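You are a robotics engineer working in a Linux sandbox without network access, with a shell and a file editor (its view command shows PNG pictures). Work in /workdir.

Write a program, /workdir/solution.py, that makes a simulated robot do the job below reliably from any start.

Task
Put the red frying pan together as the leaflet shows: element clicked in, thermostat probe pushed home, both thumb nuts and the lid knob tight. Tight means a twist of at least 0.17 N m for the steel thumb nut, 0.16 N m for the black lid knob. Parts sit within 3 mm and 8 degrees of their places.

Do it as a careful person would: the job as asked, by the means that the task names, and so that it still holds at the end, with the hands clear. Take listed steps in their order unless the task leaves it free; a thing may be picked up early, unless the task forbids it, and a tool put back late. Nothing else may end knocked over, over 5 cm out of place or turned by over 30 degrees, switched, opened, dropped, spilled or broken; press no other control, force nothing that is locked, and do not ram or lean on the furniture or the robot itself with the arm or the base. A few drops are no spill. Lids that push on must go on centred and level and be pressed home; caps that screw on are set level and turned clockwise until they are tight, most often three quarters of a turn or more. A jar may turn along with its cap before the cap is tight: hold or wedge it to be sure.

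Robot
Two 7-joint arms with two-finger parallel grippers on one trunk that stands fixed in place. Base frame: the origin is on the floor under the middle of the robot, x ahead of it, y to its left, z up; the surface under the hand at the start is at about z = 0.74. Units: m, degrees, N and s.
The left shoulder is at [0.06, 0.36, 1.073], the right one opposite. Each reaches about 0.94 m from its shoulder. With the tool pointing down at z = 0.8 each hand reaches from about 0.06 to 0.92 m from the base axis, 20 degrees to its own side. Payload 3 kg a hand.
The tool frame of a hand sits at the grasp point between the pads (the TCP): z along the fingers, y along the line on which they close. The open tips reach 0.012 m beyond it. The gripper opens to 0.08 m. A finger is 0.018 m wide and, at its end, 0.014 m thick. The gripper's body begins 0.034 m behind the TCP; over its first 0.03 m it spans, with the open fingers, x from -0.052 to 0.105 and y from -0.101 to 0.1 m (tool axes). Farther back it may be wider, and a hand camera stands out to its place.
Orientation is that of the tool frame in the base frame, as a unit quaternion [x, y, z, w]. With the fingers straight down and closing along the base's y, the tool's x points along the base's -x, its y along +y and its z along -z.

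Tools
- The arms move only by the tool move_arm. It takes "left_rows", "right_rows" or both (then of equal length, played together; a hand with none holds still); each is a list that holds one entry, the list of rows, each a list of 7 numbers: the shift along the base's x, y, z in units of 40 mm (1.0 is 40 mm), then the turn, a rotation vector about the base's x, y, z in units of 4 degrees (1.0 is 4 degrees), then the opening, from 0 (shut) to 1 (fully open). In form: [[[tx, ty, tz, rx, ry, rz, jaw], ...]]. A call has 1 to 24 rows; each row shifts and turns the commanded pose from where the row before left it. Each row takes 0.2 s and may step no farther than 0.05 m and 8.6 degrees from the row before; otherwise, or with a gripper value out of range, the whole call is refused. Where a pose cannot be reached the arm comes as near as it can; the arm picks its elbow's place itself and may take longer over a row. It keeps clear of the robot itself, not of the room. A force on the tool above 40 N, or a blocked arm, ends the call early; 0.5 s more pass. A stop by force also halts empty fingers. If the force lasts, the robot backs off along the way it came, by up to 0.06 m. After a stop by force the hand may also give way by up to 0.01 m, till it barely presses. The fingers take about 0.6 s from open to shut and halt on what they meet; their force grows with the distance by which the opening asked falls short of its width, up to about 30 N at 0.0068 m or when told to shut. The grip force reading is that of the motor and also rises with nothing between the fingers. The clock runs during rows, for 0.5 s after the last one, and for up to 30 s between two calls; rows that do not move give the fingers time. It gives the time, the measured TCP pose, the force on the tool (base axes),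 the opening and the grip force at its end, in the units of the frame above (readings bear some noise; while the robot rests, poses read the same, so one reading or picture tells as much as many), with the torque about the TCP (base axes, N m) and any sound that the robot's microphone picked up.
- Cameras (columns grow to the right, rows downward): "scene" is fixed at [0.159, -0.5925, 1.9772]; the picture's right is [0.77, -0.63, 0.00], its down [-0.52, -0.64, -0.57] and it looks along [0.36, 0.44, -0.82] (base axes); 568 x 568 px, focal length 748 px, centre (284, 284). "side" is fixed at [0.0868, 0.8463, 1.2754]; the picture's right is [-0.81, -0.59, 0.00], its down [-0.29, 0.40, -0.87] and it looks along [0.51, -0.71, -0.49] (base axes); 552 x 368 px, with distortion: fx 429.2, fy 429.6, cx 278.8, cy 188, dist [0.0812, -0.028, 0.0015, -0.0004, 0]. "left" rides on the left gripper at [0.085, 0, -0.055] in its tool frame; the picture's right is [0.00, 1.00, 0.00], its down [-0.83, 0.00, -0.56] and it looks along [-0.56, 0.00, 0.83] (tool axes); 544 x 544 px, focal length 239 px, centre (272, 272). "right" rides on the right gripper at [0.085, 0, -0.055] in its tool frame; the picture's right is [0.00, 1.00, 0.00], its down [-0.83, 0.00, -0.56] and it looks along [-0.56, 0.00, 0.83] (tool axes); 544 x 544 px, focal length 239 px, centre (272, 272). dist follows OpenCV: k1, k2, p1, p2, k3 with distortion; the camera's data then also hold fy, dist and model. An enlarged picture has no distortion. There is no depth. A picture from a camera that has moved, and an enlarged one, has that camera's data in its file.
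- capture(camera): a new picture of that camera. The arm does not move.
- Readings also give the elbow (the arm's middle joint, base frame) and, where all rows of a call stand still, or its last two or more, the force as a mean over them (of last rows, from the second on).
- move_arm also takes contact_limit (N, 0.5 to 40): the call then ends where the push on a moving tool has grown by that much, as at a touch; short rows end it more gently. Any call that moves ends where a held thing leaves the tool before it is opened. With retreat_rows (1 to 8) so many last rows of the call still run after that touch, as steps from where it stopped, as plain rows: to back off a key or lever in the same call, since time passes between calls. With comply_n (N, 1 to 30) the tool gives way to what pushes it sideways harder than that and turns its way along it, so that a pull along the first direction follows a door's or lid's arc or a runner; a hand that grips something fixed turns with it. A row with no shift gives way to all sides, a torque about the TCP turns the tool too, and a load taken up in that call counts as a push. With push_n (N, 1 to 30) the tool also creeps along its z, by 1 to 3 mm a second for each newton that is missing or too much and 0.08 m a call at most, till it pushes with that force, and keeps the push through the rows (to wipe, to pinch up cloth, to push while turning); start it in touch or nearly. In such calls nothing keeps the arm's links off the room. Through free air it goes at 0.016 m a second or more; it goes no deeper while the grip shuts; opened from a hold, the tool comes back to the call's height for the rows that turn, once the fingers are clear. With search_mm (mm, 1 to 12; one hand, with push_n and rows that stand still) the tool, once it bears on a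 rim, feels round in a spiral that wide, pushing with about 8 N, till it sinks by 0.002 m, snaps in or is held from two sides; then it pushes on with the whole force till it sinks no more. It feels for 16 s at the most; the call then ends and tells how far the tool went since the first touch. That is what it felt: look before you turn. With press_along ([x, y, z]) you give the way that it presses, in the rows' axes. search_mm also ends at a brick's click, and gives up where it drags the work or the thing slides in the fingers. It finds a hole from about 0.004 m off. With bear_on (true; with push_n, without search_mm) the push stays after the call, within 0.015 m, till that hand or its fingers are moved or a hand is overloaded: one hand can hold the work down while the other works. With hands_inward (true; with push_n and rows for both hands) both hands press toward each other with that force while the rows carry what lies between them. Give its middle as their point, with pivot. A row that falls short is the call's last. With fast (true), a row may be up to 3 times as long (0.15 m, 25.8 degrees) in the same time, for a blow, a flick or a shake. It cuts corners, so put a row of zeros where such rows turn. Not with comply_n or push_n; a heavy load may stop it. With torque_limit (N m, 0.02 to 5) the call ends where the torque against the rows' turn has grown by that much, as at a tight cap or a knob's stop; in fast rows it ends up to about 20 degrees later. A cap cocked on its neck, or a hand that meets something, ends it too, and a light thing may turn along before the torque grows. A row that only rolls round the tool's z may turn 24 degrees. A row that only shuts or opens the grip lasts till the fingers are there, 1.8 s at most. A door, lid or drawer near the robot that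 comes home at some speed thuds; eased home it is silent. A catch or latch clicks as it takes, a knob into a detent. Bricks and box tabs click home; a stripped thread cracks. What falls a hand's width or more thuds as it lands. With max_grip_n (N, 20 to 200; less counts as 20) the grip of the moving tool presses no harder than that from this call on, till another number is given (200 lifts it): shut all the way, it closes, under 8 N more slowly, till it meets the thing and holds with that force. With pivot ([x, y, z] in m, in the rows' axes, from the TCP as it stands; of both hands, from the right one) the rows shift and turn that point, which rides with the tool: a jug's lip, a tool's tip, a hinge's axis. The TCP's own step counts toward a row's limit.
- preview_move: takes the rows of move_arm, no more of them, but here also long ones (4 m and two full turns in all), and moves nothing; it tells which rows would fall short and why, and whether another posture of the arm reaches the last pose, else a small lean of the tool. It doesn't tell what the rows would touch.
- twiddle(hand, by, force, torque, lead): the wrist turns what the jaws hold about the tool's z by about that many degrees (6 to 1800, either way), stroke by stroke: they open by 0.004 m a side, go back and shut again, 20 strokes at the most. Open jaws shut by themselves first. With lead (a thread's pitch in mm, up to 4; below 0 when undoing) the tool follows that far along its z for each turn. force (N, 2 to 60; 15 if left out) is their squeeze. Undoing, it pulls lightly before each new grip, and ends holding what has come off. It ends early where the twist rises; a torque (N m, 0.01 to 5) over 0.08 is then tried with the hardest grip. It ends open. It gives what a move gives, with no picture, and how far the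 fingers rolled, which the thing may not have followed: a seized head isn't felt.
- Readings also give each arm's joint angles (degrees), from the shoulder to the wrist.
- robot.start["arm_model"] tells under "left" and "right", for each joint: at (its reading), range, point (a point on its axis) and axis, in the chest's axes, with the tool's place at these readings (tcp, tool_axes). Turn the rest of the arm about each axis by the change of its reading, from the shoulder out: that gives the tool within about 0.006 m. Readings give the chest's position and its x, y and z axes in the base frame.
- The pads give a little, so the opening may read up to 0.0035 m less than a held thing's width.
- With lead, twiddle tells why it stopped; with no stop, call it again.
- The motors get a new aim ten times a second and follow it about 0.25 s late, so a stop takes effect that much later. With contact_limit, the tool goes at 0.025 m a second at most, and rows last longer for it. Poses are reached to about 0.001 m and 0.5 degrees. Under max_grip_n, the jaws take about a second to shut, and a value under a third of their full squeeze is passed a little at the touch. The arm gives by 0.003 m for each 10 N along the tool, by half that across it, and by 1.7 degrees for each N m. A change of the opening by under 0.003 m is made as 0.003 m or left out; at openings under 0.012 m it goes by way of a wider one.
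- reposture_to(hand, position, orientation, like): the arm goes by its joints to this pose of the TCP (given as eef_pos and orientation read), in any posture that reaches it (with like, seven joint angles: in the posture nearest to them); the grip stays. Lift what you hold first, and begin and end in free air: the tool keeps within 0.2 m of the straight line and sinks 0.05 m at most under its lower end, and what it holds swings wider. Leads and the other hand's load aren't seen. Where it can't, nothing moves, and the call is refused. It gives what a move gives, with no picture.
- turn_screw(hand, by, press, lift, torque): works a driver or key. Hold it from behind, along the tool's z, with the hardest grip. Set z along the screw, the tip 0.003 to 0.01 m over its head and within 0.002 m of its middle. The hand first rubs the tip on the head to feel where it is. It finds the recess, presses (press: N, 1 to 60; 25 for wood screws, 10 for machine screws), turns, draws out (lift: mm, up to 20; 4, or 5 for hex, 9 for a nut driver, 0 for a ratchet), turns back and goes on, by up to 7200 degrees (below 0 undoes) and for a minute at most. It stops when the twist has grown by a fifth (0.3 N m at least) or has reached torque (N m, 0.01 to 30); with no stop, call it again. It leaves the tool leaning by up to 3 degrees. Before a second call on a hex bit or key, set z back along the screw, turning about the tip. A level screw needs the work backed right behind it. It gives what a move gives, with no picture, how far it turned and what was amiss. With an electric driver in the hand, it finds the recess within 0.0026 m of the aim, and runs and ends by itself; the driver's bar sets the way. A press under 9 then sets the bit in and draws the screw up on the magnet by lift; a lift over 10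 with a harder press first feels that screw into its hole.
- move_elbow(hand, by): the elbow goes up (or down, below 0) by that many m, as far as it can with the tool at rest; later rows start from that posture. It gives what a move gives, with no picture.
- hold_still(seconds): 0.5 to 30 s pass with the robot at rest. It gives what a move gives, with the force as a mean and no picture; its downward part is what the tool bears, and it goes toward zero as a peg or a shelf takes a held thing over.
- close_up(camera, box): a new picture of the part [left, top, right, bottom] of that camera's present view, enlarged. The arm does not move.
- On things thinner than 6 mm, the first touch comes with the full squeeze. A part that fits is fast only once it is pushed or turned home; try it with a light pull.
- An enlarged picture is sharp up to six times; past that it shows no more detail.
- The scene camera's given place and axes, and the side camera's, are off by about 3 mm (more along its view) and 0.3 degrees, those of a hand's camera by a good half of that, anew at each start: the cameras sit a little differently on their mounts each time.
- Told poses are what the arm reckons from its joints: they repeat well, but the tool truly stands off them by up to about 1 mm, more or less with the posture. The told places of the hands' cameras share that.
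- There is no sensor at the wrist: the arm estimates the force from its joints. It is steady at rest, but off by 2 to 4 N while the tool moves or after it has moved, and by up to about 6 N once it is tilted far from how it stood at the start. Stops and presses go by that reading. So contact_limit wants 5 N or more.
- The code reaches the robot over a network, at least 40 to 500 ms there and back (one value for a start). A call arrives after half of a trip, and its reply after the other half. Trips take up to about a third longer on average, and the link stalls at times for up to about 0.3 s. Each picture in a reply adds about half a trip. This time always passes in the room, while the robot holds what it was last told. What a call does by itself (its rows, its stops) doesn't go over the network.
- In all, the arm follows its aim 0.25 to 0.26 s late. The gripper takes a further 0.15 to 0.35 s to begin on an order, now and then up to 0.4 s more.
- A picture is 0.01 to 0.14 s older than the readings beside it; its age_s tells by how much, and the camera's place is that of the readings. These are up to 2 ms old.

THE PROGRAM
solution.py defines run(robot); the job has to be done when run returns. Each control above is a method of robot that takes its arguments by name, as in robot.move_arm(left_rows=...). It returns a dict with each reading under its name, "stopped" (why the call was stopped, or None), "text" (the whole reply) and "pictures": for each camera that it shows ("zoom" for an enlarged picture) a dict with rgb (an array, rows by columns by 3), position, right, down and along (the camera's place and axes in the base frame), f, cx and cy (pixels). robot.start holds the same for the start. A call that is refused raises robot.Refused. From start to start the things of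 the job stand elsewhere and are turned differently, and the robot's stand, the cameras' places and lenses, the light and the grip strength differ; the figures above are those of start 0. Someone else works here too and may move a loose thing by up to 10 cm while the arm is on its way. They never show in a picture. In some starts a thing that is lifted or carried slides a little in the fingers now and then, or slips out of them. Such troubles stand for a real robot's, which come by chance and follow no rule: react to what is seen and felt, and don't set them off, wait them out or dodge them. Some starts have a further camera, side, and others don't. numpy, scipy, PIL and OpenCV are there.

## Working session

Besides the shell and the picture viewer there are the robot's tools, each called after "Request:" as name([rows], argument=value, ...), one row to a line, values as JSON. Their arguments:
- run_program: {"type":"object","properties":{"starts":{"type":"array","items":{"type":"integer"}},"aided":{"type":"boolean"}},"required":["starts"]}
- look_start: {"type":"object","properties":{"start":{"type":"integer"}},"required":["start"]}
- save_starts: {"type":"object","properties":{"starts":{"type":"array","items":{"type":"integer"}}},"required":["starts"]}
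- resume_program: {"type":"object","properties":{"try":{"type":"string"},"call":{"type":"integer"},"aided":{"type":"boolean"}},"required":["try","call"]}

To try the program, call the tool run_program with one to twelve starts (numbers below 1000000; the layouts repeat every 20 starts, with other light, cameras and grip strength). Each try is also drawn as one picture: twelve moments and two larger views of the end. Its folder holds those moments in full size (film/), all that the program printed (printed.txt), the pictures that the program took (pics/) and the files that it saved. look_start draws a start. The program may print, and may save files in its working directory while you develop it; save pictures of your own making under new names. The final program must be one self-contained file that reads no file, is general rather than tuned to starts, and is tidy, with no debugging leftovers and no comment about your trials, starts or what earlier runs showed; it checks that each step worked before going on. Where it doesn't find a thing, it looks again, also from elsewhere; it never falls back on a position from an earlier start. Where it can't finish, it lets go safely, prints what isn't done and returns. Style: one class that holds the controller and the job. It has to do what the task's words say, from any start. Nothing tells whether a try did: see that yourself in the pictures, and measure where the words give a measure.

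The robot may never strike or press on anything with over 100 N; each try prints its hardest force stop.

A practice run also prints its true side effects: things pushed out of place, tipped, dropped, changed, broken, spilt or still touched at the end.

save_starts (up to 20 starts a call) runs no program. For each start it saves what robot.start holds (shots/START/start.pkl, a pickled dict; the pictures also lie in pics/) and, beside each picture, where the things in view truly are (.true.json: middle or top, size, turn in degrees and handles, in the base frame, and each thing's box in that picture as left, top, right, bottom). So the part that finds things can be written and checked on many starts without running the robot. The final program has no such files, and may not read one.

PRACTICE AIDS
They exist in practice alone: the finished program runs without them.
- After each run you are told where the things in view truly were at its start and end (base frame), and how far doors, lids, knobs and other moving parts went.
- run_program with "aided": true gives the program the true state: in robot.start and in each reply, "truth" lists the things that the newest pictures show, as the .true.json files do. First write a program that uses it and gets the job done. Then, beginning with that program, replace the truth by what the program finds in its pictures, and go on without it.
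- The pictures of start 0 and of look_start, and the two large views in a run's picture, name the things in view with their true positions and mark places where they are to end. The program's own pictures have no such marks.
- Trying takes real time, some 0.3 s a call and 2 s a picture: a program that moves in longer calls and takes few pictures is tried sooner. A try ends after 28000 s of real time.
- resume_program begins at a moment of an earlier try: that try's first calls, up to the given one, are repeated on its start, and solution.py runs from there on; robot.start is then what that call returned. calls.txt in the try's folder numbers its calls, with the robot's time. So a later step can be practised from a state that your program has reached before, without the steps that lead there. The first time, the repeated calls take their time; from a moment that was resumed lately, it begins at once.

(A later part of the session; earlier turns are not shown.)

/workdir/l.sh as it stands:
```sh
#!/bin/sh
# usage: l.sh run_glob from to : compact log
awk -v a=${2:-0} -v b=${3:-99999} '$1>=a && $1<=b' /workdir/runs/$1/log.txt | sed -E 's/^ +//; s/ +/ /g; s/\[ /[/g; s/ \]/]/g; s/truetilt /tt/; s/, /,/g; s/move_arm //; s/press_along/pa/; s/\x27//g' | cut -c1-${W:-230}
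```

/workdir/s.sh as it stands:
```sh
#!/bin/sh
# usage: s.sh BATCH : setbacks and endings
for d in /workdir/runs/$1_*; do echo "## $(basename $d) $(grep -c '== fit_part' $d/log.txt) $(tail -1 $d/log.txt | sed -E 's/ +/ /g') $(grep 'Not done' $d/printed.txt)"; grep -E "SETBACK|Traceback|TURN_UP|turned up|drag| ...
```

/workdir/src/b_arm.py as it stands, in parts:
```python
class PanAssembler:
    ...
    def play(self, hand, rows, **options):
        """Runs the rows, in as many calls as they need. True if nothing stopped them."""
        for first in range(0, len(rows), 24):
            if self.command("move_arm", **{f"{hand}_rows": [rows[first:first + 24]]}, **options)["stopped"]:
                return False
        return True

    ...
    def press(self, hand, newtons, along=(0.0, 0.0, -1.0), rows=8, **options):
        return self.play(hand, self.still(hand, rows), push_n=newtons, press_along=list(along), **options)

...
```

Request:
run_program(starts=[100,101,102,103,104,105,106,107,108,109,110,111], aided=true)

```text
start 100: the program ran to its end; ended at 1516 s after 562 calls; force stops 0; side effects: none; picture: runs/050_start100/film.png
truly, at the start (base frame, m): frying pan stand middle [0.706, 0.113, 0.783], turned 162.0 degrees; reflector dish middle [0.575, 0.508, 0.752], turned -91.0 degrees; red pan middle [0.748, 0.449, 0.772], turned -91.0 degrees; side handle middle [0.621, -0.124, 0.755], turned -90.0 degrees; side handle middle [0.543, -0.124, 0.755], turned -90.0 degrees; round glass lid middle [0.74, -0.248, 0.77], turned -90.0 degrees; grey thermostat probe middle [0.566, -0.219, 0.761], turned 32.0 degrees; heating element middle [0.581, 0.375, 0.755], turned -91.0 degrees; steel thumb nut middle [0.785, -0.112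, 0.751], turned -90.0 degrees; steel thumb nut middle [0.705, -0.112, 0.751], turned -90.0 degrees; black lid knob middle [0.521, -0.357, 0.755], turned -134.0 degrees; cream enamel tray middle [0.665, -0.21, 0.746], turned -90.0 degrees
truly, at the end (base frame, m): frying pan stand middle [0.69, 0.125, 0.782], turned 162.0 degrees; reflector dish middle [0.678, 0.087, 0.778], turned -109.0 degrees; red pan middle [0.679, 0.088, 0.826], turned -19.0 degrees; side handle middle [0.555, 0.129, 0.829], turned 161.0 degrees; side handle middle [0.804, 0.046, 0.829], turned -19.0 degrees; round glass lid middle [0.679, 0.088, 0.863], turned -146.0 degrees; grey thermostat probe middle [0.72, 0.213, 0.785], turned 162.0 degrees; heating element middle [0.678, 0.088, 0.785], turned -18.0 degrees; steel thumb nut middle [0.573, 0.124, 0.849], turned -26.0 degrees; steel thumb nut middle [0.785, 0.052, 0.849], turned -101.0 degrees; black lid knob middle [0.679, 0.088, 0.892], turned -131.0 degrees

start 101: the program ran to its end; ended at 1584 s after 601 calls; force stops 0; side effects: none; picture: runs/050_start101/film.png
truly, at the start (base frame, m): frying pan stand middle [0.494, 0.142, 0.783], turned -105.0 degrees; reflector dish middle [0.403, 0.502, 0.752], turned -92.0 degrees; red pan middle [0.574, 0.439, 0.772], turned -92.0 degrees; side handle middle [0.466, -0.129, 0.755], turned -90.0 degrees; side handle middle [0.379, -0.133, 0.755], turned 111.0 degrees; round glass lid middle [0.585, -0.253, 0.77], turned -90.0 degrees; grey thermostat probe middle [0.424, -0.241, 0.761], turned 36.0 degrees; heating element middle [0.405, 0.369, 0.755], turned -92.0 degrees; steel thumb nut middle [0.795, -0.129, 0.747], turned -44.0 degrees; steel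 thumb nut middle [0.557, -0.044, 0.747], turned -25.0 degrees; black lid knob middle [0.37, -0.328, 0.759], turned -88.0 degrees; frying pan leaflet middle [0.845, 0.18, 0.873], turned -74.0 degrees; cream enamel tray middle [0.51, -0.215, 0.746], turned -90.0 degrees; white enamel tray middle [0.498, 0.442, 0.746], turned -92.0 degrees
truly, at the end (base frame, m): frying pan stand middle [0.498, 0.144, 0.782], turned -106.0 degrees; reflector dish middle [0.535, 0.133, 0.778], turned -106.0 degrees; red pan middle [0.537, 0.134, 0.826], turned -106.0 degrees; side handle middle [0.572, 0.261, 0.829], turned 74.0 degrees; side handle middle [0.502, 0.008, 0.829], turned -106.0 degrees; round glass lid middle [0.537, 0.134, 0.863], turned -88.0 degrees; grey thermostat probe middle [0.408, 0.17, 0.785], turned -105.0 degrees; heating element middle [0.536, 0.134, 0.785], turned -106.0 degrees; steel thumb nut middle [0.506, 0.027, 0.849], turned -26.0 degrees; steel thumb nut middle [0.567, 0.242, 0.849], turned 84.0 degrees; black lid knob middle [0.537, 0.134, 0.892], turned -7.0 degrees
Trying again: the pictures don't show the handle where it was expected

start 102: the program ran to its end; ended at 1391 s after 541 calls; force stops 0; side effects: none; picture: runs/050_start102/film.png
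truly, at the start (base frame, m): frying pan stand middle [0.612, 0.092, 0.783], turned 77.0 degrees; reflector dish middle [0.529, 0.426, 0.752], turned -88.0 degrees; red pan middle [0.705, 0.377, 0.772], turned -88.0 degrees; side handle middle [0.571, -0.174, 0.755], turned -90.0 degrees; side handle middle [0.493, -0.174, 0.755], turned -90.0 degrees; round glass lid middle [0.69, -0.298, 0.77], turned -90.0 degrees; grey thermostat probe middle [0.526, -0.275, 0.761], turned -90.0 degrees; heating element middle [0.541, 0.294, 0.755], turned -88.0 degrees; steel thumb nut middle [0.772, -0.148, 0.751], turned -78.0 degrees; steel thumb nut middle [0.641, -0.15, 0.751], turned 77.0 degrees; black lid knob middle [0.506, -0.337, 0.759], turned 22.0 degrees; cream enamel tray middle [0.615, -0.26, 0.746], turned -90.0 degrees; white enamel tray middle [0.629, 0.374, 0.746], turned -88.0 degrees
truly, at the end (base frame, m): frying pan stand middle [0.614, 0.094, 0.782], turned 77.0 degrees; reflector dish middle [0.575, 0.103, 0.778], turned -118.0 degrees; red pan middle [0.577, 0.104, 0.826], turned -103.0 degrees; side handle middle [0.606, 0.232, 0.829], turned 76.0 degrees; side handle middle [0.548, -0.024, 0.829], turned -104.0 degrees; round glass lid middle [0.577, 0.105, 0.863], turned -89.0 degrees; grey thermostat probe middle [0.706, 0.074, 0.785], turned 77.0 degrees; heating element middle [0.577, 0.103, 0.785], turned -103.0 degrees; steel thumb nut middle [0.552, -0.005, 0.849], turned -72.0 degrees; steel thumb nut middle [0.603, 0.213, 0.849], turned 83.0 degrees; black lid knob middle [0.577, 0.105, 0.892], turned 8.0 degrees

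start 103: the program ran to its end; ended at 1520 s after 569 calls; force stops 0; side effects: none; picture: runs/050_start103/film.png
truly, at the start (base frame, m): frying pan stand middle [0.593, 0.068, 0.783], turned -99.0 degrees; reflector dish middle [0.458, 0.448, 0.752], turned -82.0 degrees; red pan middle [0.638, 0.418, 0.772], turned -82.0 degrees; side handle middle [0.515, -0.182, 0.755], turned -92.0 degrees; side handle middle [0.437, -0.179, 0.755], turned -92.0 degrees; round glass lid middle [0.63, -0.31, 0.77], turned -92.0 degrees; grey thermostat probe middle [0.471, -0.285, 0.761], turned -141.0 degrees; heating element middle [0.485, 0.318, 0.755], turned -82.0 degrees; steel thumb nut middle [0.762, -0.217, 0.747], turned -50.0 degrees; steel thumb nut middle [0.657, -0.093, 0.747], turned -10.0 degrees; black lid knob middle [0.453, -0.384, 0.759], turned 23.0 degrees; cream enamel tray middle [0.556, -0.269, 0.746], turned -92.0 degrees; white enamel tray middle [0.563, 0.407, 0.746], turned -82.0 degrees; frying pan leaflet middle [0.879, 0.087, 0.873], turned -92.0 degrees
truly, at the end (base frame, m): frying pan stand middle [0.593, 0.068, 0.782], turned -100.0 degrees; reflector dish middle [0.631, 0.061, 0.778], turned -106.0 degrees; red pan middle [0.632, 0.061, 0.826], turned -100.0 degrees; side handle middle [0.61, -0.069, 0.829], turned -101.0 degrees; side handle middle [0.653, 0.191, 0.829], turned 81.0 degrees; round glass lid middle [0.632, 0.061, 0.863], turned 153.0 degrees; grey thermostat probe middle [0.501, 0.083, 0.785], turned -100.0 degrees; heating element middle [0.631, 0.062, 0.785], turned -100.0 degrees; steel thumb nut middle [0.651, 0.171, 0.849], turned 3.0 degrees; steel thumb nut middle [0.613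, -0.05, 0.849], turned -59.0 degrees; black lid knob middle [0.632, 0.061, 0.892], turned -62.0 degrees

start 104: the program ran to its end; ended at 1357 s after 538 calls; force stops 0; side effects: none; picture: runs/050_start104/film.png
truly, at the start (base frame, m): frying pan stand middle [0.458, 0.078, 0.783], turned 179.0 degrees; reflector dish middle [0.423, 0.427, 0.752], turned -89.0 degrees; red pan middle [0.599, 0.375, 0.772], turned -89.0 degrees; side handle middle [0.471, -0.174, 0.755], turned -90.0 degrees; side handle middle [0.382, -0.162, 0.755], turned 80.0 degrees; round glass lid middle [0.59, -0.298, 0.77], turned -90.0 degrees; grey thermostat probe middle [0.425, -0.275, 0.761], turned -90.0 degrees; heating element middle [0.435, 0.294, 0.755], turned -89.0 degrees; steel thumb nut middle [0.651, -0.182, 0.751], turned 88.0 degrees; steel thumb nut middle [0.61, -0.074, 0.747], turned 168.0 degrees; black lid knob middle [0.428, -0.335, 0.759], turned -73.0 degrees; cream enamel tray middle [0.515, -0.26, 0.746], turned -90.0 degrees; white enamel tray middle [0.523, 0.374, 0.746], turned -89.0 degrees; frying pan leaflet middle [0.852, 0.085, 0.873], turned -97.0 degrees
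truly, at the end (base frame, m): frying pan stand middle [0.458, 0.078, 0.782], turned 178.0 degrees; reflector dish middle [0.456, 0.039, 0.778], turned -107.0 degrees; red pan middle [0.458, 0.04, 0.826], turned 178.0 degrees; side handle middle [0.589, 0.037, 0.829], turned -2.0 degrees; side handle middle [0.327, 0.044, 0.829], turned 177.0 degrees; round glass lid middle [0.458, 0.04, 0.863], turned -70.0 degrees; grey thermostat probe middle [0.461, 0.172, 0.785], turned 178.0 degrees; heating element middle [0.457, 0.04, 0.785], turned -2.0 degrees; steel thumb nut middle [0.57, 0.036, 0.849], turned 80.0 degrees; steel thumb nut middle [0.346, 0.044, 0.849], turned 157.0 degrees; black lid knob middle [0.458, 0.04, 0.892], turned -68.0 degrees

start 105: the program ran to its end; ended at 1703 s after 664 calls; force stops 0; side effects: none; picture: runs/050_start105/film.png
truly, at the start (base frame, m): frying pan stand middle [0.45, 0.102, 0.783], turned -100.0 degrees; reflector dish middle [0.378, 0.479, 0.752], turned -91.0 degrees; red pan middle [0.551, 0.419, 0.772], turned -91.0 degrees; side handle middle [0.419, -0.137, 0.755], turned -89.0 degrees; side handle middle [0.341, -0.138, 0.755], turned -89.0 degrees; round glass lid middle [0.54, -0.26, 0.77], turned -89.0 degrees; grey thermostat probe middle [0.343, -0.24, 0.761], turned 164.0 degrees; heating element middle [0.384, 0.345, 0.755], turned -91.0 degrees; steel thumb nut middle [0.61, -0.059, 0.747], turned 92.0 degrees; steel thumb nut middle [0.439, -0.047, 0.747], turned 142.0 degrees; black lid knob middle [0.311, -0.324, 0.759], turned 94.0 degrees; frying pan leaflet middle [0.787, 0.08, 0.873], turned -94.0 degrees; white enamel tray middle [0.475, 0.421, 0.746], turned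 -91.0 degrees; cream enamel tray middle [0.464, -0.222, 0.746], turned -89.0 degrees
truly, at the end (base frame, m): frying pan stand middle [0.456, 0.104, 0.782], turned -102.0 degrees; reflector dish middle [0.493, 0.096, 0.778], turned -117.0 degrees; red pan middle [0.494, 0.095, 0.826], turned -102.0 degrees; side handle middle [0.521, 0.223, 0.829], turned 78.0 degrees; side handle middle [0.467, -0.033, 0.829], turned -104.0 degrees; round glass lid middle [0.495, 0.095, 0.863], turned -167.0 degrees; grey thermostat probe middle [0.364, 0.125, 0.785], turned -103.0 degrees; heating element middle [0.494, 0.096, 0.785], turned -103.0 degrees; steel thumb nut middle [0.471, -0.014, 0.849], turned 40.0 degrees; steel thumb nut middle [0.518, 0.205, 0.849], turned -177.0 degrees; black lid knob middle [0.495, 0.095, 0.892], turned 2.0 degrees
Trying again: the second nut doesn't go down into its place
Trying again: the probe lies otherwise than it seemed

start 106: the program ran to its end; ended at 1394 s after 561 calls; force stops 0; side effects: none; picture: runs/050_start106/film.png
truly, at the start (base frame, m): frying pan stand middle [0.509, 0.23, 0.783], turned 85.0 degrees; reflector dish middle [0.412, 0.602, 0.752], turned -91.0 degrees; red pan middle [0.584, 0.542, 0.772], turned -91.0 degrees; side handle middle [0.505, 0.068, 0.751], turned -16.0 degrees; side handle middle [0.39, -0.029, 0.755], turned -90.0 degrees; round glass lid middle [0.588, -0.151, 0.77], turned -90.0 degrees; grey thermostat probe middle [0.423, -0.129, 0.761], turned -90.0 degrees; heating element middle [0.417, 0.468, 0.755], turned -91.0 degrees; steel thumb nut middle [0.632, -0.015, 0.751], turned -90.0 degrees; steel thumb nut middle [0.552, -0.015, 0.751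], turned -90.0 degrees; black lid knob middle [0.403, -0.209, 0.759], turned -90.0 degrees; cream enamel tray middle [0.513, -0.113, 0.746], turned -90.0 degrees; white enamel tray middle [0.508, 0.543, 0.746], turned -91.0 degrees; frying pan leaflet middle [0.842, 0.137, 0.873], turned -89.0 degrees
truly, at the end (base frame, m): frying pan stand middle [0.511, 0.23, 0.782], turned 85.0 degrees; reflector dish middle [0.473, 0.232, 0.778], turned -95.0 degrees; red pan middle [0.473, 0.233, 0.826], turned -94.0 degrees; side handle middle [0.482, 0.364, 0.829], turned 85.0 degrees; side handle middle [0.464, 0.103, 0.829], turned -95.0 degrees; round glass lid middle [0.473, 0.233, 0.863], turned -98.0 degrees; grey thermostat probe middle [0.605, 0.223, 0.785], turned 85.0 degrees; heating element middle [0.473, 0.233, 0.785], turned -95.0 degrees; steel thumb nut middle [0.481, 0.345, 0.849], turned -77.0 degrees; steel thumb nut middle [0.464, 0.122, 0.849], turned -72.0 degrees; black lid knob middle [0.473, 0.233, 0.892], turned -83.0 degrees; white enamel tray middle [0.508, 0.543, 0.746], turned -91.0 degrees

start 107: the program ran to its end; ended at 1576 s after 585 calls; force stops 0; side effects: none; picture: runs/050_start107/film.png
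truly, at the start (base frame, m): frying pan stand middle [0.497, 0.13, 0.783], turned -133.0 degrees; reflector dish middle [0.427, 0.521, 0.752], turned -92.0 degrees; red pan middle [0.598, 0.458, 0.772], turned -92.0 degrees; side handle middle [0.471, -0.124, 0.755], turned -90.0 degrees; side handle middle [0.393, -0.124, 0.755], turned -90.0 degrees; round glass lid middle [0.59, -0.248, 0.77], turned -90.0 degrees; grey thermostat probe middle [0.426, -0.225, 0.761], turned -90.0 degrees; heating element middle [0.429, 0.388, 0.755], turned -92.0 degrees; steel thumb nut middle [0.75, -0.194, 0.747], turned -105.0 degrees; steel thumb nut middle [0.554, -0.091, 0.751], turned 105.0 degrees; black lid knob middle [0.419, -0.328, 0.759], turned -115.0 degrees; frying pan leaflet middle [0.828, 0.124, 0.873], turned -91.0 degrees; cream enamel tray middle [0.515, -0.21, 0.746], turned -90.0 degrees; white enamel tray middle [0.522, 0.461, 0.746], turned -92.0 degrees
truly, at the end (base frame, m): frying pan stand middle [0.497, 0.131, 0.782], turned -134.0 degrees; reflector dish middle [0.525, 0.103, 0.778], turned -120.0 degrees; red pan middle [0.525, 0.105, 0.826], turned -134.0 degrees; side handle middle [0.435, 0.009, 0.829], turned -133.0 degrees; side handle middle [0.615, 0.2, 0.829], turned 47.0 degrees; round glass lid middle [0.525, 0.105, 0.863], turned 171.0 degrees; grey thermostat probe middle [0.43, 0.196, 0.785], turned -134.0 degrees; heating element middle [0.525, 0.104, 0.785], turned -134.0 degrees; steel thumb nut middle [0.603, 0.185, 0.849], turned -80.0 degrees; steel thumb nut middle [0.448, 0.024, 0.849], turned 80.0 degrees; black lid knob middle [0.525, 0.105, 0.892], turned -169.0 degrees
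Trying again: the pictures don't show the handle where it was expected

start 108: the program ran to its end; ended at 1374 s after 561 calls; force stops 1, the hardest at 40 N; side effects: none; picture: runs/050_start108/film.png
truly, at the start (base frame, m): frying pan stand middle [0.455, 0.177, 0.783], turned -86.0 degrees; reflector dish middle [0.359, 0.56, 0.752], turned -87.0 degrees; red pan middle [0.536, 0.512, 0.772], turned -87.0 degrees; side handle middle [0.414, -0.077, 0.755], turned -90.0 degrees; side handle middle [0.336, -0.077, 0.755], turned -90.0 degrees; round glass lid middle [0.533, -0.2, 0.77], turned -90.0 degrees; grey thermostat probe middle [0.369, -0.178, 0.761], turned -90.0 degrees; heating element middle [0.373, 0.428, 0.755], turned -87.0 degrees; steel thumb nut middle [0.661, -0.145, 0.747], turned 45.0 degrees; steel thumb nut middle [0.531, 0.014, 0.747], turned -91.0 degrees; black lid knob middle [0.313, -0.275, 0.759], turned 26.0 degrees; frying pan leaflet middle [0.793, 0.252, 0.873], turned -81.0 degrees; white enamel tray middle [0.46, 0.509, 0.746], turned -87.0 degrees; cream enamel tray middle [0.458, -0.162, 0.746], turned -90.0 degrees
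truly, at the end (base frame, m): frying pan stand middle [0.455, 0.177, 0.782], turned -86.0 degrees; reflector dish middle [0.494, 0.18, 0.778], turned -101.0 degrees; red pan middle [0.495, 0.179, 0.826], turned -86.0 degrees; side handle middle [0.485, 0.31, 0.829], turned 93.0 degrees; side handle middle [0.504, 0.049, 0.829], turned -87.0 degrees; round glass lid middle [0.495, 0.179, 0.863], turned -45.0 degrees; grey thermostat probe middle [0.362, 0.171, 0.785], turned -86.0 degrees; heating element middle [0.494, 0.18, 0.785], turned -86.0 degrees; steel thumb nut middle [0.487, 0.291, 0.849], turned 131.0 degrees; steel thumb nut middle [0.502, 0.067, 0.849], turned -169.0 degrees; black lid knob middle [0.495, 0.179, 0.892], turned 146.0 degrees; white enamel tray middle [0.46, 0.509, 0.746], turned -87.0 degrees

start 109: the program ran to its end; ended at 1005 s after 387 calls; force stops 0; side effects: none; picture: runs/050_start109/film.png
truly, at the start (base frame, m): frying pan stand middle [0.524, 0.077, 0.783], turned -91.0 degrees; reflector dish middle [0.419, 0.42, 0.752], turned -95.0 degrees; red pan middle [0.588, 0.351, 0.772], turned -95.0 degrees; side handle middle [0.477, -0.18, 0.755], turned -91.0 degrees; side handle middle [0.399, -0.178, 0.755], turned -91.0 degrees; round glass lid middle [0.594, -0.306, 0.77], turned -91.0 degrees; grey thermostat probe middle [0.392, -0.289, 0.761], turned 105.0 degrees; heating element middle [0.416, 0.287, 0.755], turned -95.0 degrees; steel thumb nut middle [0.741, -0.203, 0.747], turned 167.0 degrees; steel thumb nut middle [0.575, -0.086, 0.747], turned 45.0 degrees; black lid knob middle [0.366, -0.372, 0.759], turned 96.0 degrees; frying pan leaflet middle [0.845, 0.157, 0.873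], turned -80.0 degrees; cream enamel tray middle [0.52, -0.266, 0.746], turned -91.0 degrees; white enamel tray middle [0.512, 0.357, 0.746], turned -95.0 degrees
truly, at the end (base frame, m): frying pan stand middle [0.524, 0.076, 0.783], turned -90.0 degrees; reflector dish middle [0.562, 0.076, 0.778], turned -139.0 degrees; red pan middle [0.562, 0.075, 0.826], turned -91.0 degrees; side handle middle [0.563, 0.206, 0.829], turned 89.0 degrees; side handle middle [0.562, -0.056, 0.828], turned -91.0 degrees; round glass lid middle [0.593, -0.305, 0.77], turned -91.0 degrees; grey thermostat probe middle [0.391, -0.289, 0.761], turned 105.0 degrees; heating element middle [0.562, 0.076, 0.785], turned -90.0 degrees; steel thumb nut middle [0.668, -0.117, 0.753], turned -178.0 degrees; steel thumb nut middle [0.564, 0.187, 0.849], turned 6.0 degrees; black lid knob middle [0.365, -0.372, 0.759], turned 96.0 degrees
Trying again: the right hand was stopped on its way
Trying again: the pictures don't show the nut where it was expected
Trying again: the pictures don't show the nut where it was expected
Trying again: the pictures don't show the nut where it was expected
Trying again: the pictures don't show the nut where it was expected
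Trying again: the pictures don't show the nut where it was expected
Trying again: the pictures don't show the nut where it was expected
Trying again: the pictures don't show the nut where it was expected
Not done: second nut, lid, knob, probe (the pictures don't show the nut where it was expected)

start 110: the program ran to its end; ended at 1362 s after 547 calls; force stops 0; side effects: none; picture: runs/050_start110/film.png
truly, at the start (base frame, m): frying pan stand middle [0.573, 0.067, 0.783], turned -95.0 degrees; reflector dish middle [0.452, 0.437, 0.752], turned -89.0 degrees; red pan middle [0.627, 0.385, 0.772], turned -89.0 degrees; side handle middle [0.521, -0.174, 0.755], turned -90.0 degrees; side handle middle [0.443, -0.174, 0.755], turned -90.0 degrees; round glass lid middle [0.64, -0.298, 0.77], turned -90.0 degrees; grey thermostat probe middle [0.492, -0.283, 0.761], turned -74.0 degrees; heating element middle [0.463, 0.304, 0.755], turned -89.0 degrees; steel thumb nut middle [0.695, -0.144, 0.751], turned 75.0 degrees; steel thumb nut middle [0.593, -0.169, 0.751], turned -162.0 degrees; black lid knob middle [0.454, -0.373, 0.759], turned -52.0 degrees; white enamel tray middle [0.551, 0.383, 0.746], turned -89.0 degrees; cream enamel tray middle [0.565, -0.26, 0.746], turned -90.0 degrees; frying pan leaflet middle [0.881, 0.107, 0.873], turned -86.0 degrees
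truly, at the end (base frame, m): frying pan stand middle [0.573, 0.066, 0.782], turned -95.0 degrees; reflector dish middle [0.612, 0.062, 0.778], turned -112.0 degrees; red pan middle [0.612, 0.061, 0.826], turned -95.0 degrees; side handle middle [0.624, 0.192, 0.829], turned 84.0 degrees; side handle middle [0.6, -0.069, 0.829], turned -96.0 degrees; round glass lid middle [0.613, 0.061, 0.863], turned -69.0 degrees; grey thermostat probe middle [0.48, 0.075, 0.785], turned -95.0 degrees; heating element middle [0.612, 0.062, 0.785], turned -95.0 degrees; steel thumb nut middle [0.602, -0.05, 0.849], turned 42.0 degrees; steel thumb nut middle [0.623, 0.173, 0.849], turned -166.0 degrees; black lid knob middle [0.613, 0.061, 0.892], turned 15.0 degrees
Trying again: the right hand fell short

start 111: the program ran to its end; ended at 1518 s after 603 calls; force stops 0; side effects: none; picture: runs/050_start111/film.png
truly, at the start (base frame, m): frying pan stand middle [0.492, 0.058, 0.783], turned -88.0 degrees; reflector dish middle [0.371, 0.451, 0.752], turned -95.0 degrees; red pan middle [0.539, 0.38, 0.772], turned -95.0 degrees; side handle middle [0.421, -0.174, 0.755], turned -90.0 degrees; side handle middle [0.343, -0.174, 0.755], turned -90.0 degrees; round glass lid middle [0.54, -0.298, 0.77], turned -90.0 degrees; grey thermostat probe middle [0.356, -0.272, 0.761], turned -114.0 degrees; heating element middle [0.367, 0.318, 0.755], turned -95.0 degrees; steel thumb nut middle [0.603, -0.109, 0.747], turned -15.0 degrees; steel thumb nut middle [0.512, -0.076, 0.747], turned -177.0 degrees; black lid knob middle [0.318, -0.407, 0.755], turned 158.0 degrees; frying pan leaflet middle [0.784, 0.055, 0.873], turned -84.0 degrees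; cream enamel tray middle [0.465, -0.26, 0.746], turned -90.0 degrees
truly, at the end (base frame, m): frying pan stand middle [0.492, 0.054, 0.782], turned -87.0 degrees; reflector dish middle [0.531, 0.057, 0.778], turned -118.0 degrees; red pan middle [0.53, 0.055, 0.826], turned -88.0 degrees; side handle middle [0.524, 0.186, 0.829], turned 93.0 degrees; side handle middle [0.537, -0.075, 0.829], turned -87.0 degrees; round glass lid middle [0.531, 0.055, 0.863], turned -82.0 degrees; grey thermostat probe middle [0.375, 0.048, 0.785], turned 93.0 degrees; heating element middle [0.53, 0.056, 0.785], turned -88.0 degrees; black lid knob middle [0.531, 0.055, 0.892], turned 136.0 degrees
```

```bash
cd /workdir; ./s.sh 050; grep -n "find probe" runs/050_start111/log.txt | cut -c1-200; n=$(grep -n '== fit_part probe' runs/050_start111/log.txt | head -1 | cut -d: -f1); tail -n +$n runs/050_start111/log.txt | sed -E 's/^ +//; s/ +/ /g; s/\[ /[/g; s/ \]/]/g; s/, /,/g; s/move_arm //; s/press_along/pa/; s/\x27//g; s/STOP:.{18}/S:/' | cut -c1-150 | head -40
```

```text
## 050_start100 10  562 1516 END real 2370 
22 68 drag [-12. 12. 0.]
37 113 drag [-6. 0. 0.]
## 050_start101 11  601 1584 END real 2442 
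24 76 set_aside nut [557.8 -42.4 740. ] y-0.0 t0.0
44 120 aside True [584.9 -40.4 740.4] y75.0 t0.2
166 351 the pictures don't show the handle where it was expected
## 050_start102 10  541 1390 END real 2351 
## 050_start103 10  569 1520 END real 2483 
22 68 set_aside nut [655.7 -93.6 740. ] y-0.0 t0.0
39 110 aside True [660.7 -185.6 744.7] y60.0 t0.1
## 050_start104 10  538 1357 END real 2230 
## 050_start105 12  664 1703 END real 2771 
24 76 set_aside nut [611. -59.2 740. ] y-0.0 t0.0
44 117 aside True [598.9 -40.5 739.5] y134.6 t0.1
44 117 set_aside nut [439.7 -46.9 740. ] y-0.0 t0.0
62 168 aside True [357.1 -40.9 743.8] y-105.2 t0.1
348 861 the second nut doesn't go down into its place
623 1619 the probe lies otherwise than it seemed
## 050_start106 10  561 1394 END real 2360 
24 72 set_aside handle [486.7 72.5 740. ] y-15.8 t0.0
41 108 aside True [575.9 89.5 739.6] y-15.9 t0.4
## 050_start107 11  585 1576 END real 2480 
111 253 the pictures don't show the handle where it was expected
## 050_start108 10  561 1374 END real 2253 
24 71 set_aside nut [531. 14.1 740. ] y0.0 t0.0
43 111 aside True [588.9 13.5 740.3] y90.1 t0.2
## 050_start109 15  387 1004 END real 1578 Not done: second nut, lid, knob, probe (the pictures don't show the nut where it was expected)
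22 65 set_aside nut [575. -86.3 740. ] y-0.0 t0.0
37 100 aside True [637.7 -107.9 739.4] y90.2 t0.1
188 372 the right hand was stopped on its way
196 384 attitude nut ('[668.2 -124.1 750.9] y-179.1 t87.9', 'err [0.2 -7.1 15.9] y0.0 truetilt 90') 0.91 10
296 737 TURN_UP nut [668.2 -124.1 750.9] y-179.1 t87.9
300 746 the pictures don't show the nut where it was expected
308 763 attitude nut ('[668.8 -112. 749.6] y-87.7 t89.9', 'err [0.8 5. 14.6] y0.0 truetilt 90') 0.84 8
308 763 TURN_UP nut [668.8 -112. 749.6] y-87.7 t89.9
312 783 the pictures don't show the nut where it was expected
320 799 attitude nut ('[669. -126. 749.5] y-87.8 t90.0', 'err [1. -9. 14.5] y0.0 truetilt 90') 0.89 6
320 799 TURN_UP nut [669. -126. 749.5] y-87.8 t90.0
324 817 the pictures don't show the nut where it was expected
332 833 attitude nut ('[669.4 -125.8 749.5] y-87.4 t90.0', 'err [1.4 -8.8 14.5] y0.0 truetilt 90') 0.84 8
332 833 TURN_UP nut [669.4 -125.8 749.5] y-87.4 t90.0
## 050_start110 11  547 1362 END real 2241 
457 1196 the right hand fell short
## 050_start111 10  603 1518 END real 2489 
22 64 set_aside nut [602.9 -110. 740. ] y0.0 t0.0
40 100 aside True [588.9 -164.7 745.1] y60.1 t0.2
40 100 set_aside nut [511.5 -77.6 740. ] y-0.0 t0.0
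58 145 aside True [435.2 -77.3 740.4] y-90.2 t0.3
14:  18    29   find probe 1 ['[ 344.2 -268.3  744. ] y66.5 t0.0 err [-1.3 -0.9  0. ] y-179.5 truetilt 0']
566 1446 == fit_part probe real 2412
570 1451 M port [568,570] sup 0.96 [530.2 55.4 741.2] y-87.3 t0.0 d[0.1 -0.5 1.2] 
570 1451 fetch probe left grip [0. -5. 21.5] y90.0 t180.0 w 43.7
573 1459 M probe [573] sup 0.64 [346.5 -268. 744.2] y66.5 t0.0 d[2.4 0.2 0.2] err [1.1 -0.7 0.2] y-179.5 truetilt 0
573 1459 MT probe [573] sup 0.76 [348.8 -269.1 745.7] y66.5 t8.0 d[4.6 -0.8 1.7] err [3.3 -1.7 1.7] y-179.5 truetilt 0
575 1462 M probe [573,575] sup 0.64 [346.5 -267.9 744.4] y66.5 t0.0 d[-2.4 1.2 -1.3] err [1. -0.5 0.4] y-179.5 truetilt 0
575 1462 MT probe [573,575] sup 0.63 [348.5 -268.6 746.3] y66.9 t7.1 d[-0.3 0.4 0.6] err [3. -1.3 2.3] y-179.1 truetilt 0
580 1472 M probe [580] sup 0.80 [345.8 -267.5 780.1] y66.5 t0.8 d[-0.8 0.4 0.9] err [1.3 -0.2 1.1] y-179.5 truetilt 0
580 1472 held off [-0.1 1.7 1.3] [-0.6 0.3 0.] w 43.7
583 1480 M probe [583] sup 0.83 [358.9 47.3 793.6] y-88.1 t0.6 d[0.2 -0.1 -0.1] err [1.4 -0.1 1.6] y179.9 truetilt 0
583 1480 held off [-0. 2. 1.2] [-0.9 -0.1 0.1] w 43.7
585 1484 > l {contact_limit: 6.0} [351. 47.2 789.1] y2.4 t179.3 F [0.3,-0.8,1.8] T [0.06,-0.04,-0.05] w 43.7 S:he force on the tool changed by as much
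585 1484 touch_down 1.1 xy [0.6 0.1]
589 1491 find_port calls 4 [0. -15.7 1.4] dz 0.3
590 1495 > l {push_n: 8.0,pa: [1.0,0.04,0.0]} [379.9 48.3 789.4] y2.5 t179.7 F [-6.3,-2.0,-0.7] T [0.08,0.22,0.21] w 43.7 
591 1497 > l {push_n: 11.0,pa: [1.0,0.04,0.0]} [380.1 48.2 789.3] y2.6 t179.6 F [-10.1,-2.3,-0.7] T [0.08,0.17,0.35] w 43.7 
591 1497 let_go [387.1 48.6 769.] y-87.3 t0.7
598 1506 M probe [596,598] sup 0.79 [386.6 48.2 769.3] y-87.6 t3.8 d[-0.5 -0.5 1.5] err [0.1 -0.4 1.3] y179.4 truetilt 0
598 1506 MT probe [596,598] sup 0.79 [386.6 48.2 769.3] y-87.6 t3.8 d[-0.6 -0.5 1.5] err [0.1 -0.4 1.3] y179.4 truetilt 0
602 1512 M port [600,602] sup 0.91 [530. 56.2 741.] y-87.1 t0.0 d[-0.2 1.8 1.] 
602 1512 inspect probe True [0.6 0. 1.5] tilt 3.8
603 1518 END real 2489
```

```bash
cd /workdir && cat dev/t_m2.py dev/full.py; sed -n '314,319p' src/a_head.py; ls runs/050_start111/pics | sed -n '1,3p'
```

```text
from full import *
s=blank(); ims=[]
for a in sys.argv[1:]:
    run,n=a.split('@'); run=run if '_' in run else '037_start'+run
    r=[r for r in records(run) if r['n']==int(n) and r['what']=='measure'][-1]
    views=[revive(run,m) for m in r['views']]
    for v in views: s.mount[v.hand]=inverse(v.tool)@v.camera
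    form=SHAPES[r['name']]; spread=r['a'][0] if r['a'] else LEVEL
    pose=best_of(s,views,form,r['pose'],spread,r['a'][1] if len(r['a'])>1 else None,10)
    for v in views:
        print(a,r['name'],round(s.fit([v],form,pose,1.5,spread)[1],2))
        im=cv2.resize(draw(s,v,form,pose,1.0),(330,330),interpolation=cv2.INTER_AREA); cv2.putText(im,a,(4,16),0,.5,(255,255,0),1); ims.append(im)
grid(ims,4,'/workdir/pics/t.png')
import sys,pickle,time,glob,json,numpy as np,cv2
exec(compile(''.join(open('/workdir/src/'+p).read() for p in('a_head.py','b_arm.py','c_vision.py','d_plan.py','e_job.py')),'src','exec'))
np.set_printoptions(precision=1,suppress=True,linewidth=170)
NAMES={'stand':'stand','dish':'reflector','element':'element','pan':'red pan','handle':'handle','nut':'nut','lid':'glass','knob':'knob','probe':'probe','tray':'tray','leaflet':'leaflet'}
OFF={'stand':(0,37.5),'handle':(-19,0),'probe':(0,-11.5),'leaflet':(0,-96.5)}
def true_pose(kind,t):
    z=t['foot_top_z'][0]*1000+(2 if kind=='handle' else 0)
    return frame(t['centre'][0]*1000,t['centre'][1]*1000,z,t['yaw'])@frame(*OFF.get(kind,(0,0)))
def load_sv(s): return pickle.load(open(glob.glob(f'/workdir/runs/00[78]_start{s}/sv.pkl')[0],'rb'))
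def show(p): return f"{p[:3,3]} yaw {yaw_of(p):.1f} tilt {tilt_of(p):.1f}"
def blank():
    r=SimpleNamespace(start={f'{h}_grip_width':.08 for h in HANDS}); return PanAssembler(r)
def true_things(s):
    return [new_thing(k,true_pose(k,t)) for t in load_sv(s)[1] for k in NAMES if NAMES[k] in t['name']]
def grid(ims,cols,out):
    ims=list(ims)
    while len(ims)%cols: ims.append(ims[0]*0)
    cv2.imwrite(out,np.vstack([np.hstack(ims[i:i+cols]) for i in range(0,len(ims),cols)]))
def load_pic(path):
    d=json.load(open(path+'.json')); d['rgb']=cv2.imread(path+'.png')[:,:,::-1].copy(); return d
def draw(v,view,form,pose,k=1.0,gain=0.7):
    im=cv2.resize((255*(view.rgb[:,:,::-1]/255)**gain).astype(np.uint8),None,fx=k,fy=k,interpolation=cv2.INTER_CUBIC)
    e,_=v.edges_in_view(view,form,pose)
    if len(e):
        n,w,s,px=v.match_edges(view,e,0.6)
        for (u,x),ww,ss in zip((v.project(view,e[:,:3])+0.5)*k-0.5,w,s):
            cv2.circle(im,(int(u*8),int(x*8)),8,(0,255,0) if abs(ww)<max(.8*px,.4) and ss>.45 else (0,0,255),-1,cv2.LINE_AA,3)
    return im
def records(run): return pickle.load(open(glob.glob(f'/workdir/runs/{run}')[0]+'/records.pkl','rb'))
@lru_cache(None)
def picfiles(run):
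    d=glob.glob(f'/workdir/runs/{run}')[0]
    fs=sorted([p for p in glob.glob(d+'/pics/*.png') if not p.split('/')[-1].startswith('000_')],key=lambda p:int(p.split('/')[-1].split('_')[0]))
    ns=[int(l.split()[0]) for l in open(d+'/calls.txt') if l.split()[-1] in('capture','close_up')]
    return dict(zip(ns,fs))
def revive(run,meta):
    f=picfiles(run)[meta['n']]
    rgb=cv2.imread(f)[:,:,::-1].astype(np.float32); blur=0.6 if meta['f']<1.5*CAMERA_F else 1.0
    meta=dict({'screens':[]},**meta)
    return SimpleNamespace(rgb=rgb,tone=cv2.GaussianBlur(np.sqrt(rgb+4.0),(0,0),blur),**meta)
def blank():
    r=SimpleNamespace(start={f'{h}_grip_width':.08 for h in HANDS}); return PanAssembler(r)

def best_of(s,views,form,expected,spread,anchor,trials=30):
    best=(0,expected); anchor=frame(*apply(expected,form.middle)) if anchor is None else anchor
    for trial in range(trials):
        d=s.chance.normal(0.0,np.minimum(spread,(3.5,3.5,6.0,10.0,10.0,2.0)))*(trial>0)
        pose=anchor@frame(*d[:3])@turned(d[3:])@inverse(anchor)@expected
        for reach in (5.0,1.5): pose,sup=s.fit(views,form,expected,reach,spread,anchor,pose)
        if sup>best[0]: best=(sup,pose)
    print('best',round(best[0],2),show(best[1])); return best[1]
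def state(run,n=None):
    S=pickle.load(open(glob.glob(f'/workdir/runs/{run}')[0]+'/states.pkl','rb'))
    s=blank(); vars(s).update(pickle.loads(S[max(k for k in S if n is None or k<=n)])); return s
def plot(things,out,tools=(),box=(250,950,-450,650)):
    k=1.0; x0,x1,y0,y1=box
    X,Y=np.meshgrid(np.arange(x1,x0,-1.),np.arange(y1,y0,-1.),indexing='ij'); H=np.zeros(X.shape)
    for t in things:
        m=(abs(X-t.pose[0,3])<SPAN[t.kind]+3)&(abs(Y-t.pose[1,3])<SPAN[t.kind]+3)
        P=apply(inverse(levelled(t.pose)),np.c_[X[m],Y[m],np.zeros(m.sum())]); h=H[m]
        for z in np.arange(1,HEIGHT[t.kind],3.):
            P[:,2]=z; h=np.where(distance(t.kind,P)<0,np.maximum(h,z+t.pose[2,3]-TABLE),h)
        H[m]=h
    im=cv2.applyColorMap(np.clip(H*1.8+30*(H>0),0,255).astype(np.uint8),cv2.COLORMAP_TURBO)
    for tool,op in tools:
        for x,y,z in apply(tool,hand_points(op)[0]): cv2.circle(im,(int(y1-y),int(x1-x)),1,(255,255,255),-1)
    if out: cv2.imwrite(out,im)
    return im
                   [PROBE_BODY, PROBE_DIAL], (),
                   [("cold", 0.5, patch(-18, 18, -22, 22, 24)), ("cold", -0.5, rectangle(-29, 29, -33, 33, 15, corner=2.0)),
                    ("edge", 0.3, rectangle(-21.8, 21.8, -25.9, 25.9, 18, corner=4.0)),
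                    ("edge", 0.2, np.vstack([line((x, 30, 14), (x, 46, 14)) for x in (-4.0, 4.0)]))],
                   360.0, (0, 8, 20), 45.0, least=0.55, outline=ANY),
    "tumbled element": shape(ELEMENT_RODS, [ELEMENT_BLOCK, block(-8, 8, -5, 5, 0, 11)], period=180.0, middle=(0, 0, 16),
000_left.json
000_left.png
000_right.json
```

```bash
cd /workdir && python3 dev/t_m2.py 050_start111@575 050_start111@580 050_start111@598 050_start105@623 2>&1 | tail -14; W=150 ./l.sh 050_start105 618 630
```

```text
best 0.63 [ 347.3 -268.3  745. ] yaw 66.1 tilt 3.5
050_start111@575 probe 0.76
050_start111@575 probe 0.62
best 0.8 [ 345.7 -267.5  780.1] yaw 66.5 tilt 0.7
050_start111@580 probe 0.8
best 0.79 [386.6  48.2 769.3] yaw -87.6 tilt 3.8
050_start111@598 probe 0.8
050_start111@598 probe 0.81
best 0.67 [ 345.8 -230.1  744.1] yaw -16.5 tilt 3.1
050_start105@623 probe 0.67
621 1614 M port [619,621] sup 0.95 [492.8 96.1 741.3] y-102.3 t0.0 d[-1.3 -0.3 1.3] 
621 1614 fetch probe right grip [0. -5. 21.5] y90.0 t180.0 w 43.7
622 1619 twisted right [369.6 -150.3 859.9] y73.2 t179.8 [-72. 11. 101. 160. -26. 24. -21.] [34. -3. 0. 161. 0. 22. -39.]
623 1619 M probe [623] sup 0.63 [346.2 -229.2 744.] y-16.5 t0.0 d[-0.3 0.4 -0.] err [-0. -0.3 -0.] y179.5 tt0
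623 1619 MT probe [623] sup 0.67 [346.4 -230.2 744.] y-16.7 t3.5 d[-0.1 -0.6 -0.] err [0.2 -1.3 -0.] y179.3 tt0
623 1619 SETBACK the probe lies otherwise than it seemed
623 1619 BACK_OFF
625 1623 twisted right [369.8 -150.5 899.6] y73.2 t179.8 [-86. 22. 114. 159. -35. 36. -14.] [34. -10. 0. 161. 0. 30. -39.]
625 1623 == fit_part probe real 2688
626 1627 twisted right [369.1 -150.3 1040.2] y73.2 t179.8 [-96. 42. 133. 150. -32. 65. -13.] [34. -29. 0. 152. 0. 57. -39.]
627 1632 > reposture_to r {position: [0.3690999999999991,-0.15030000000000054,1.0802],orientation: [-0.5959927826678602,0.8029897901018548,3.649403268
```

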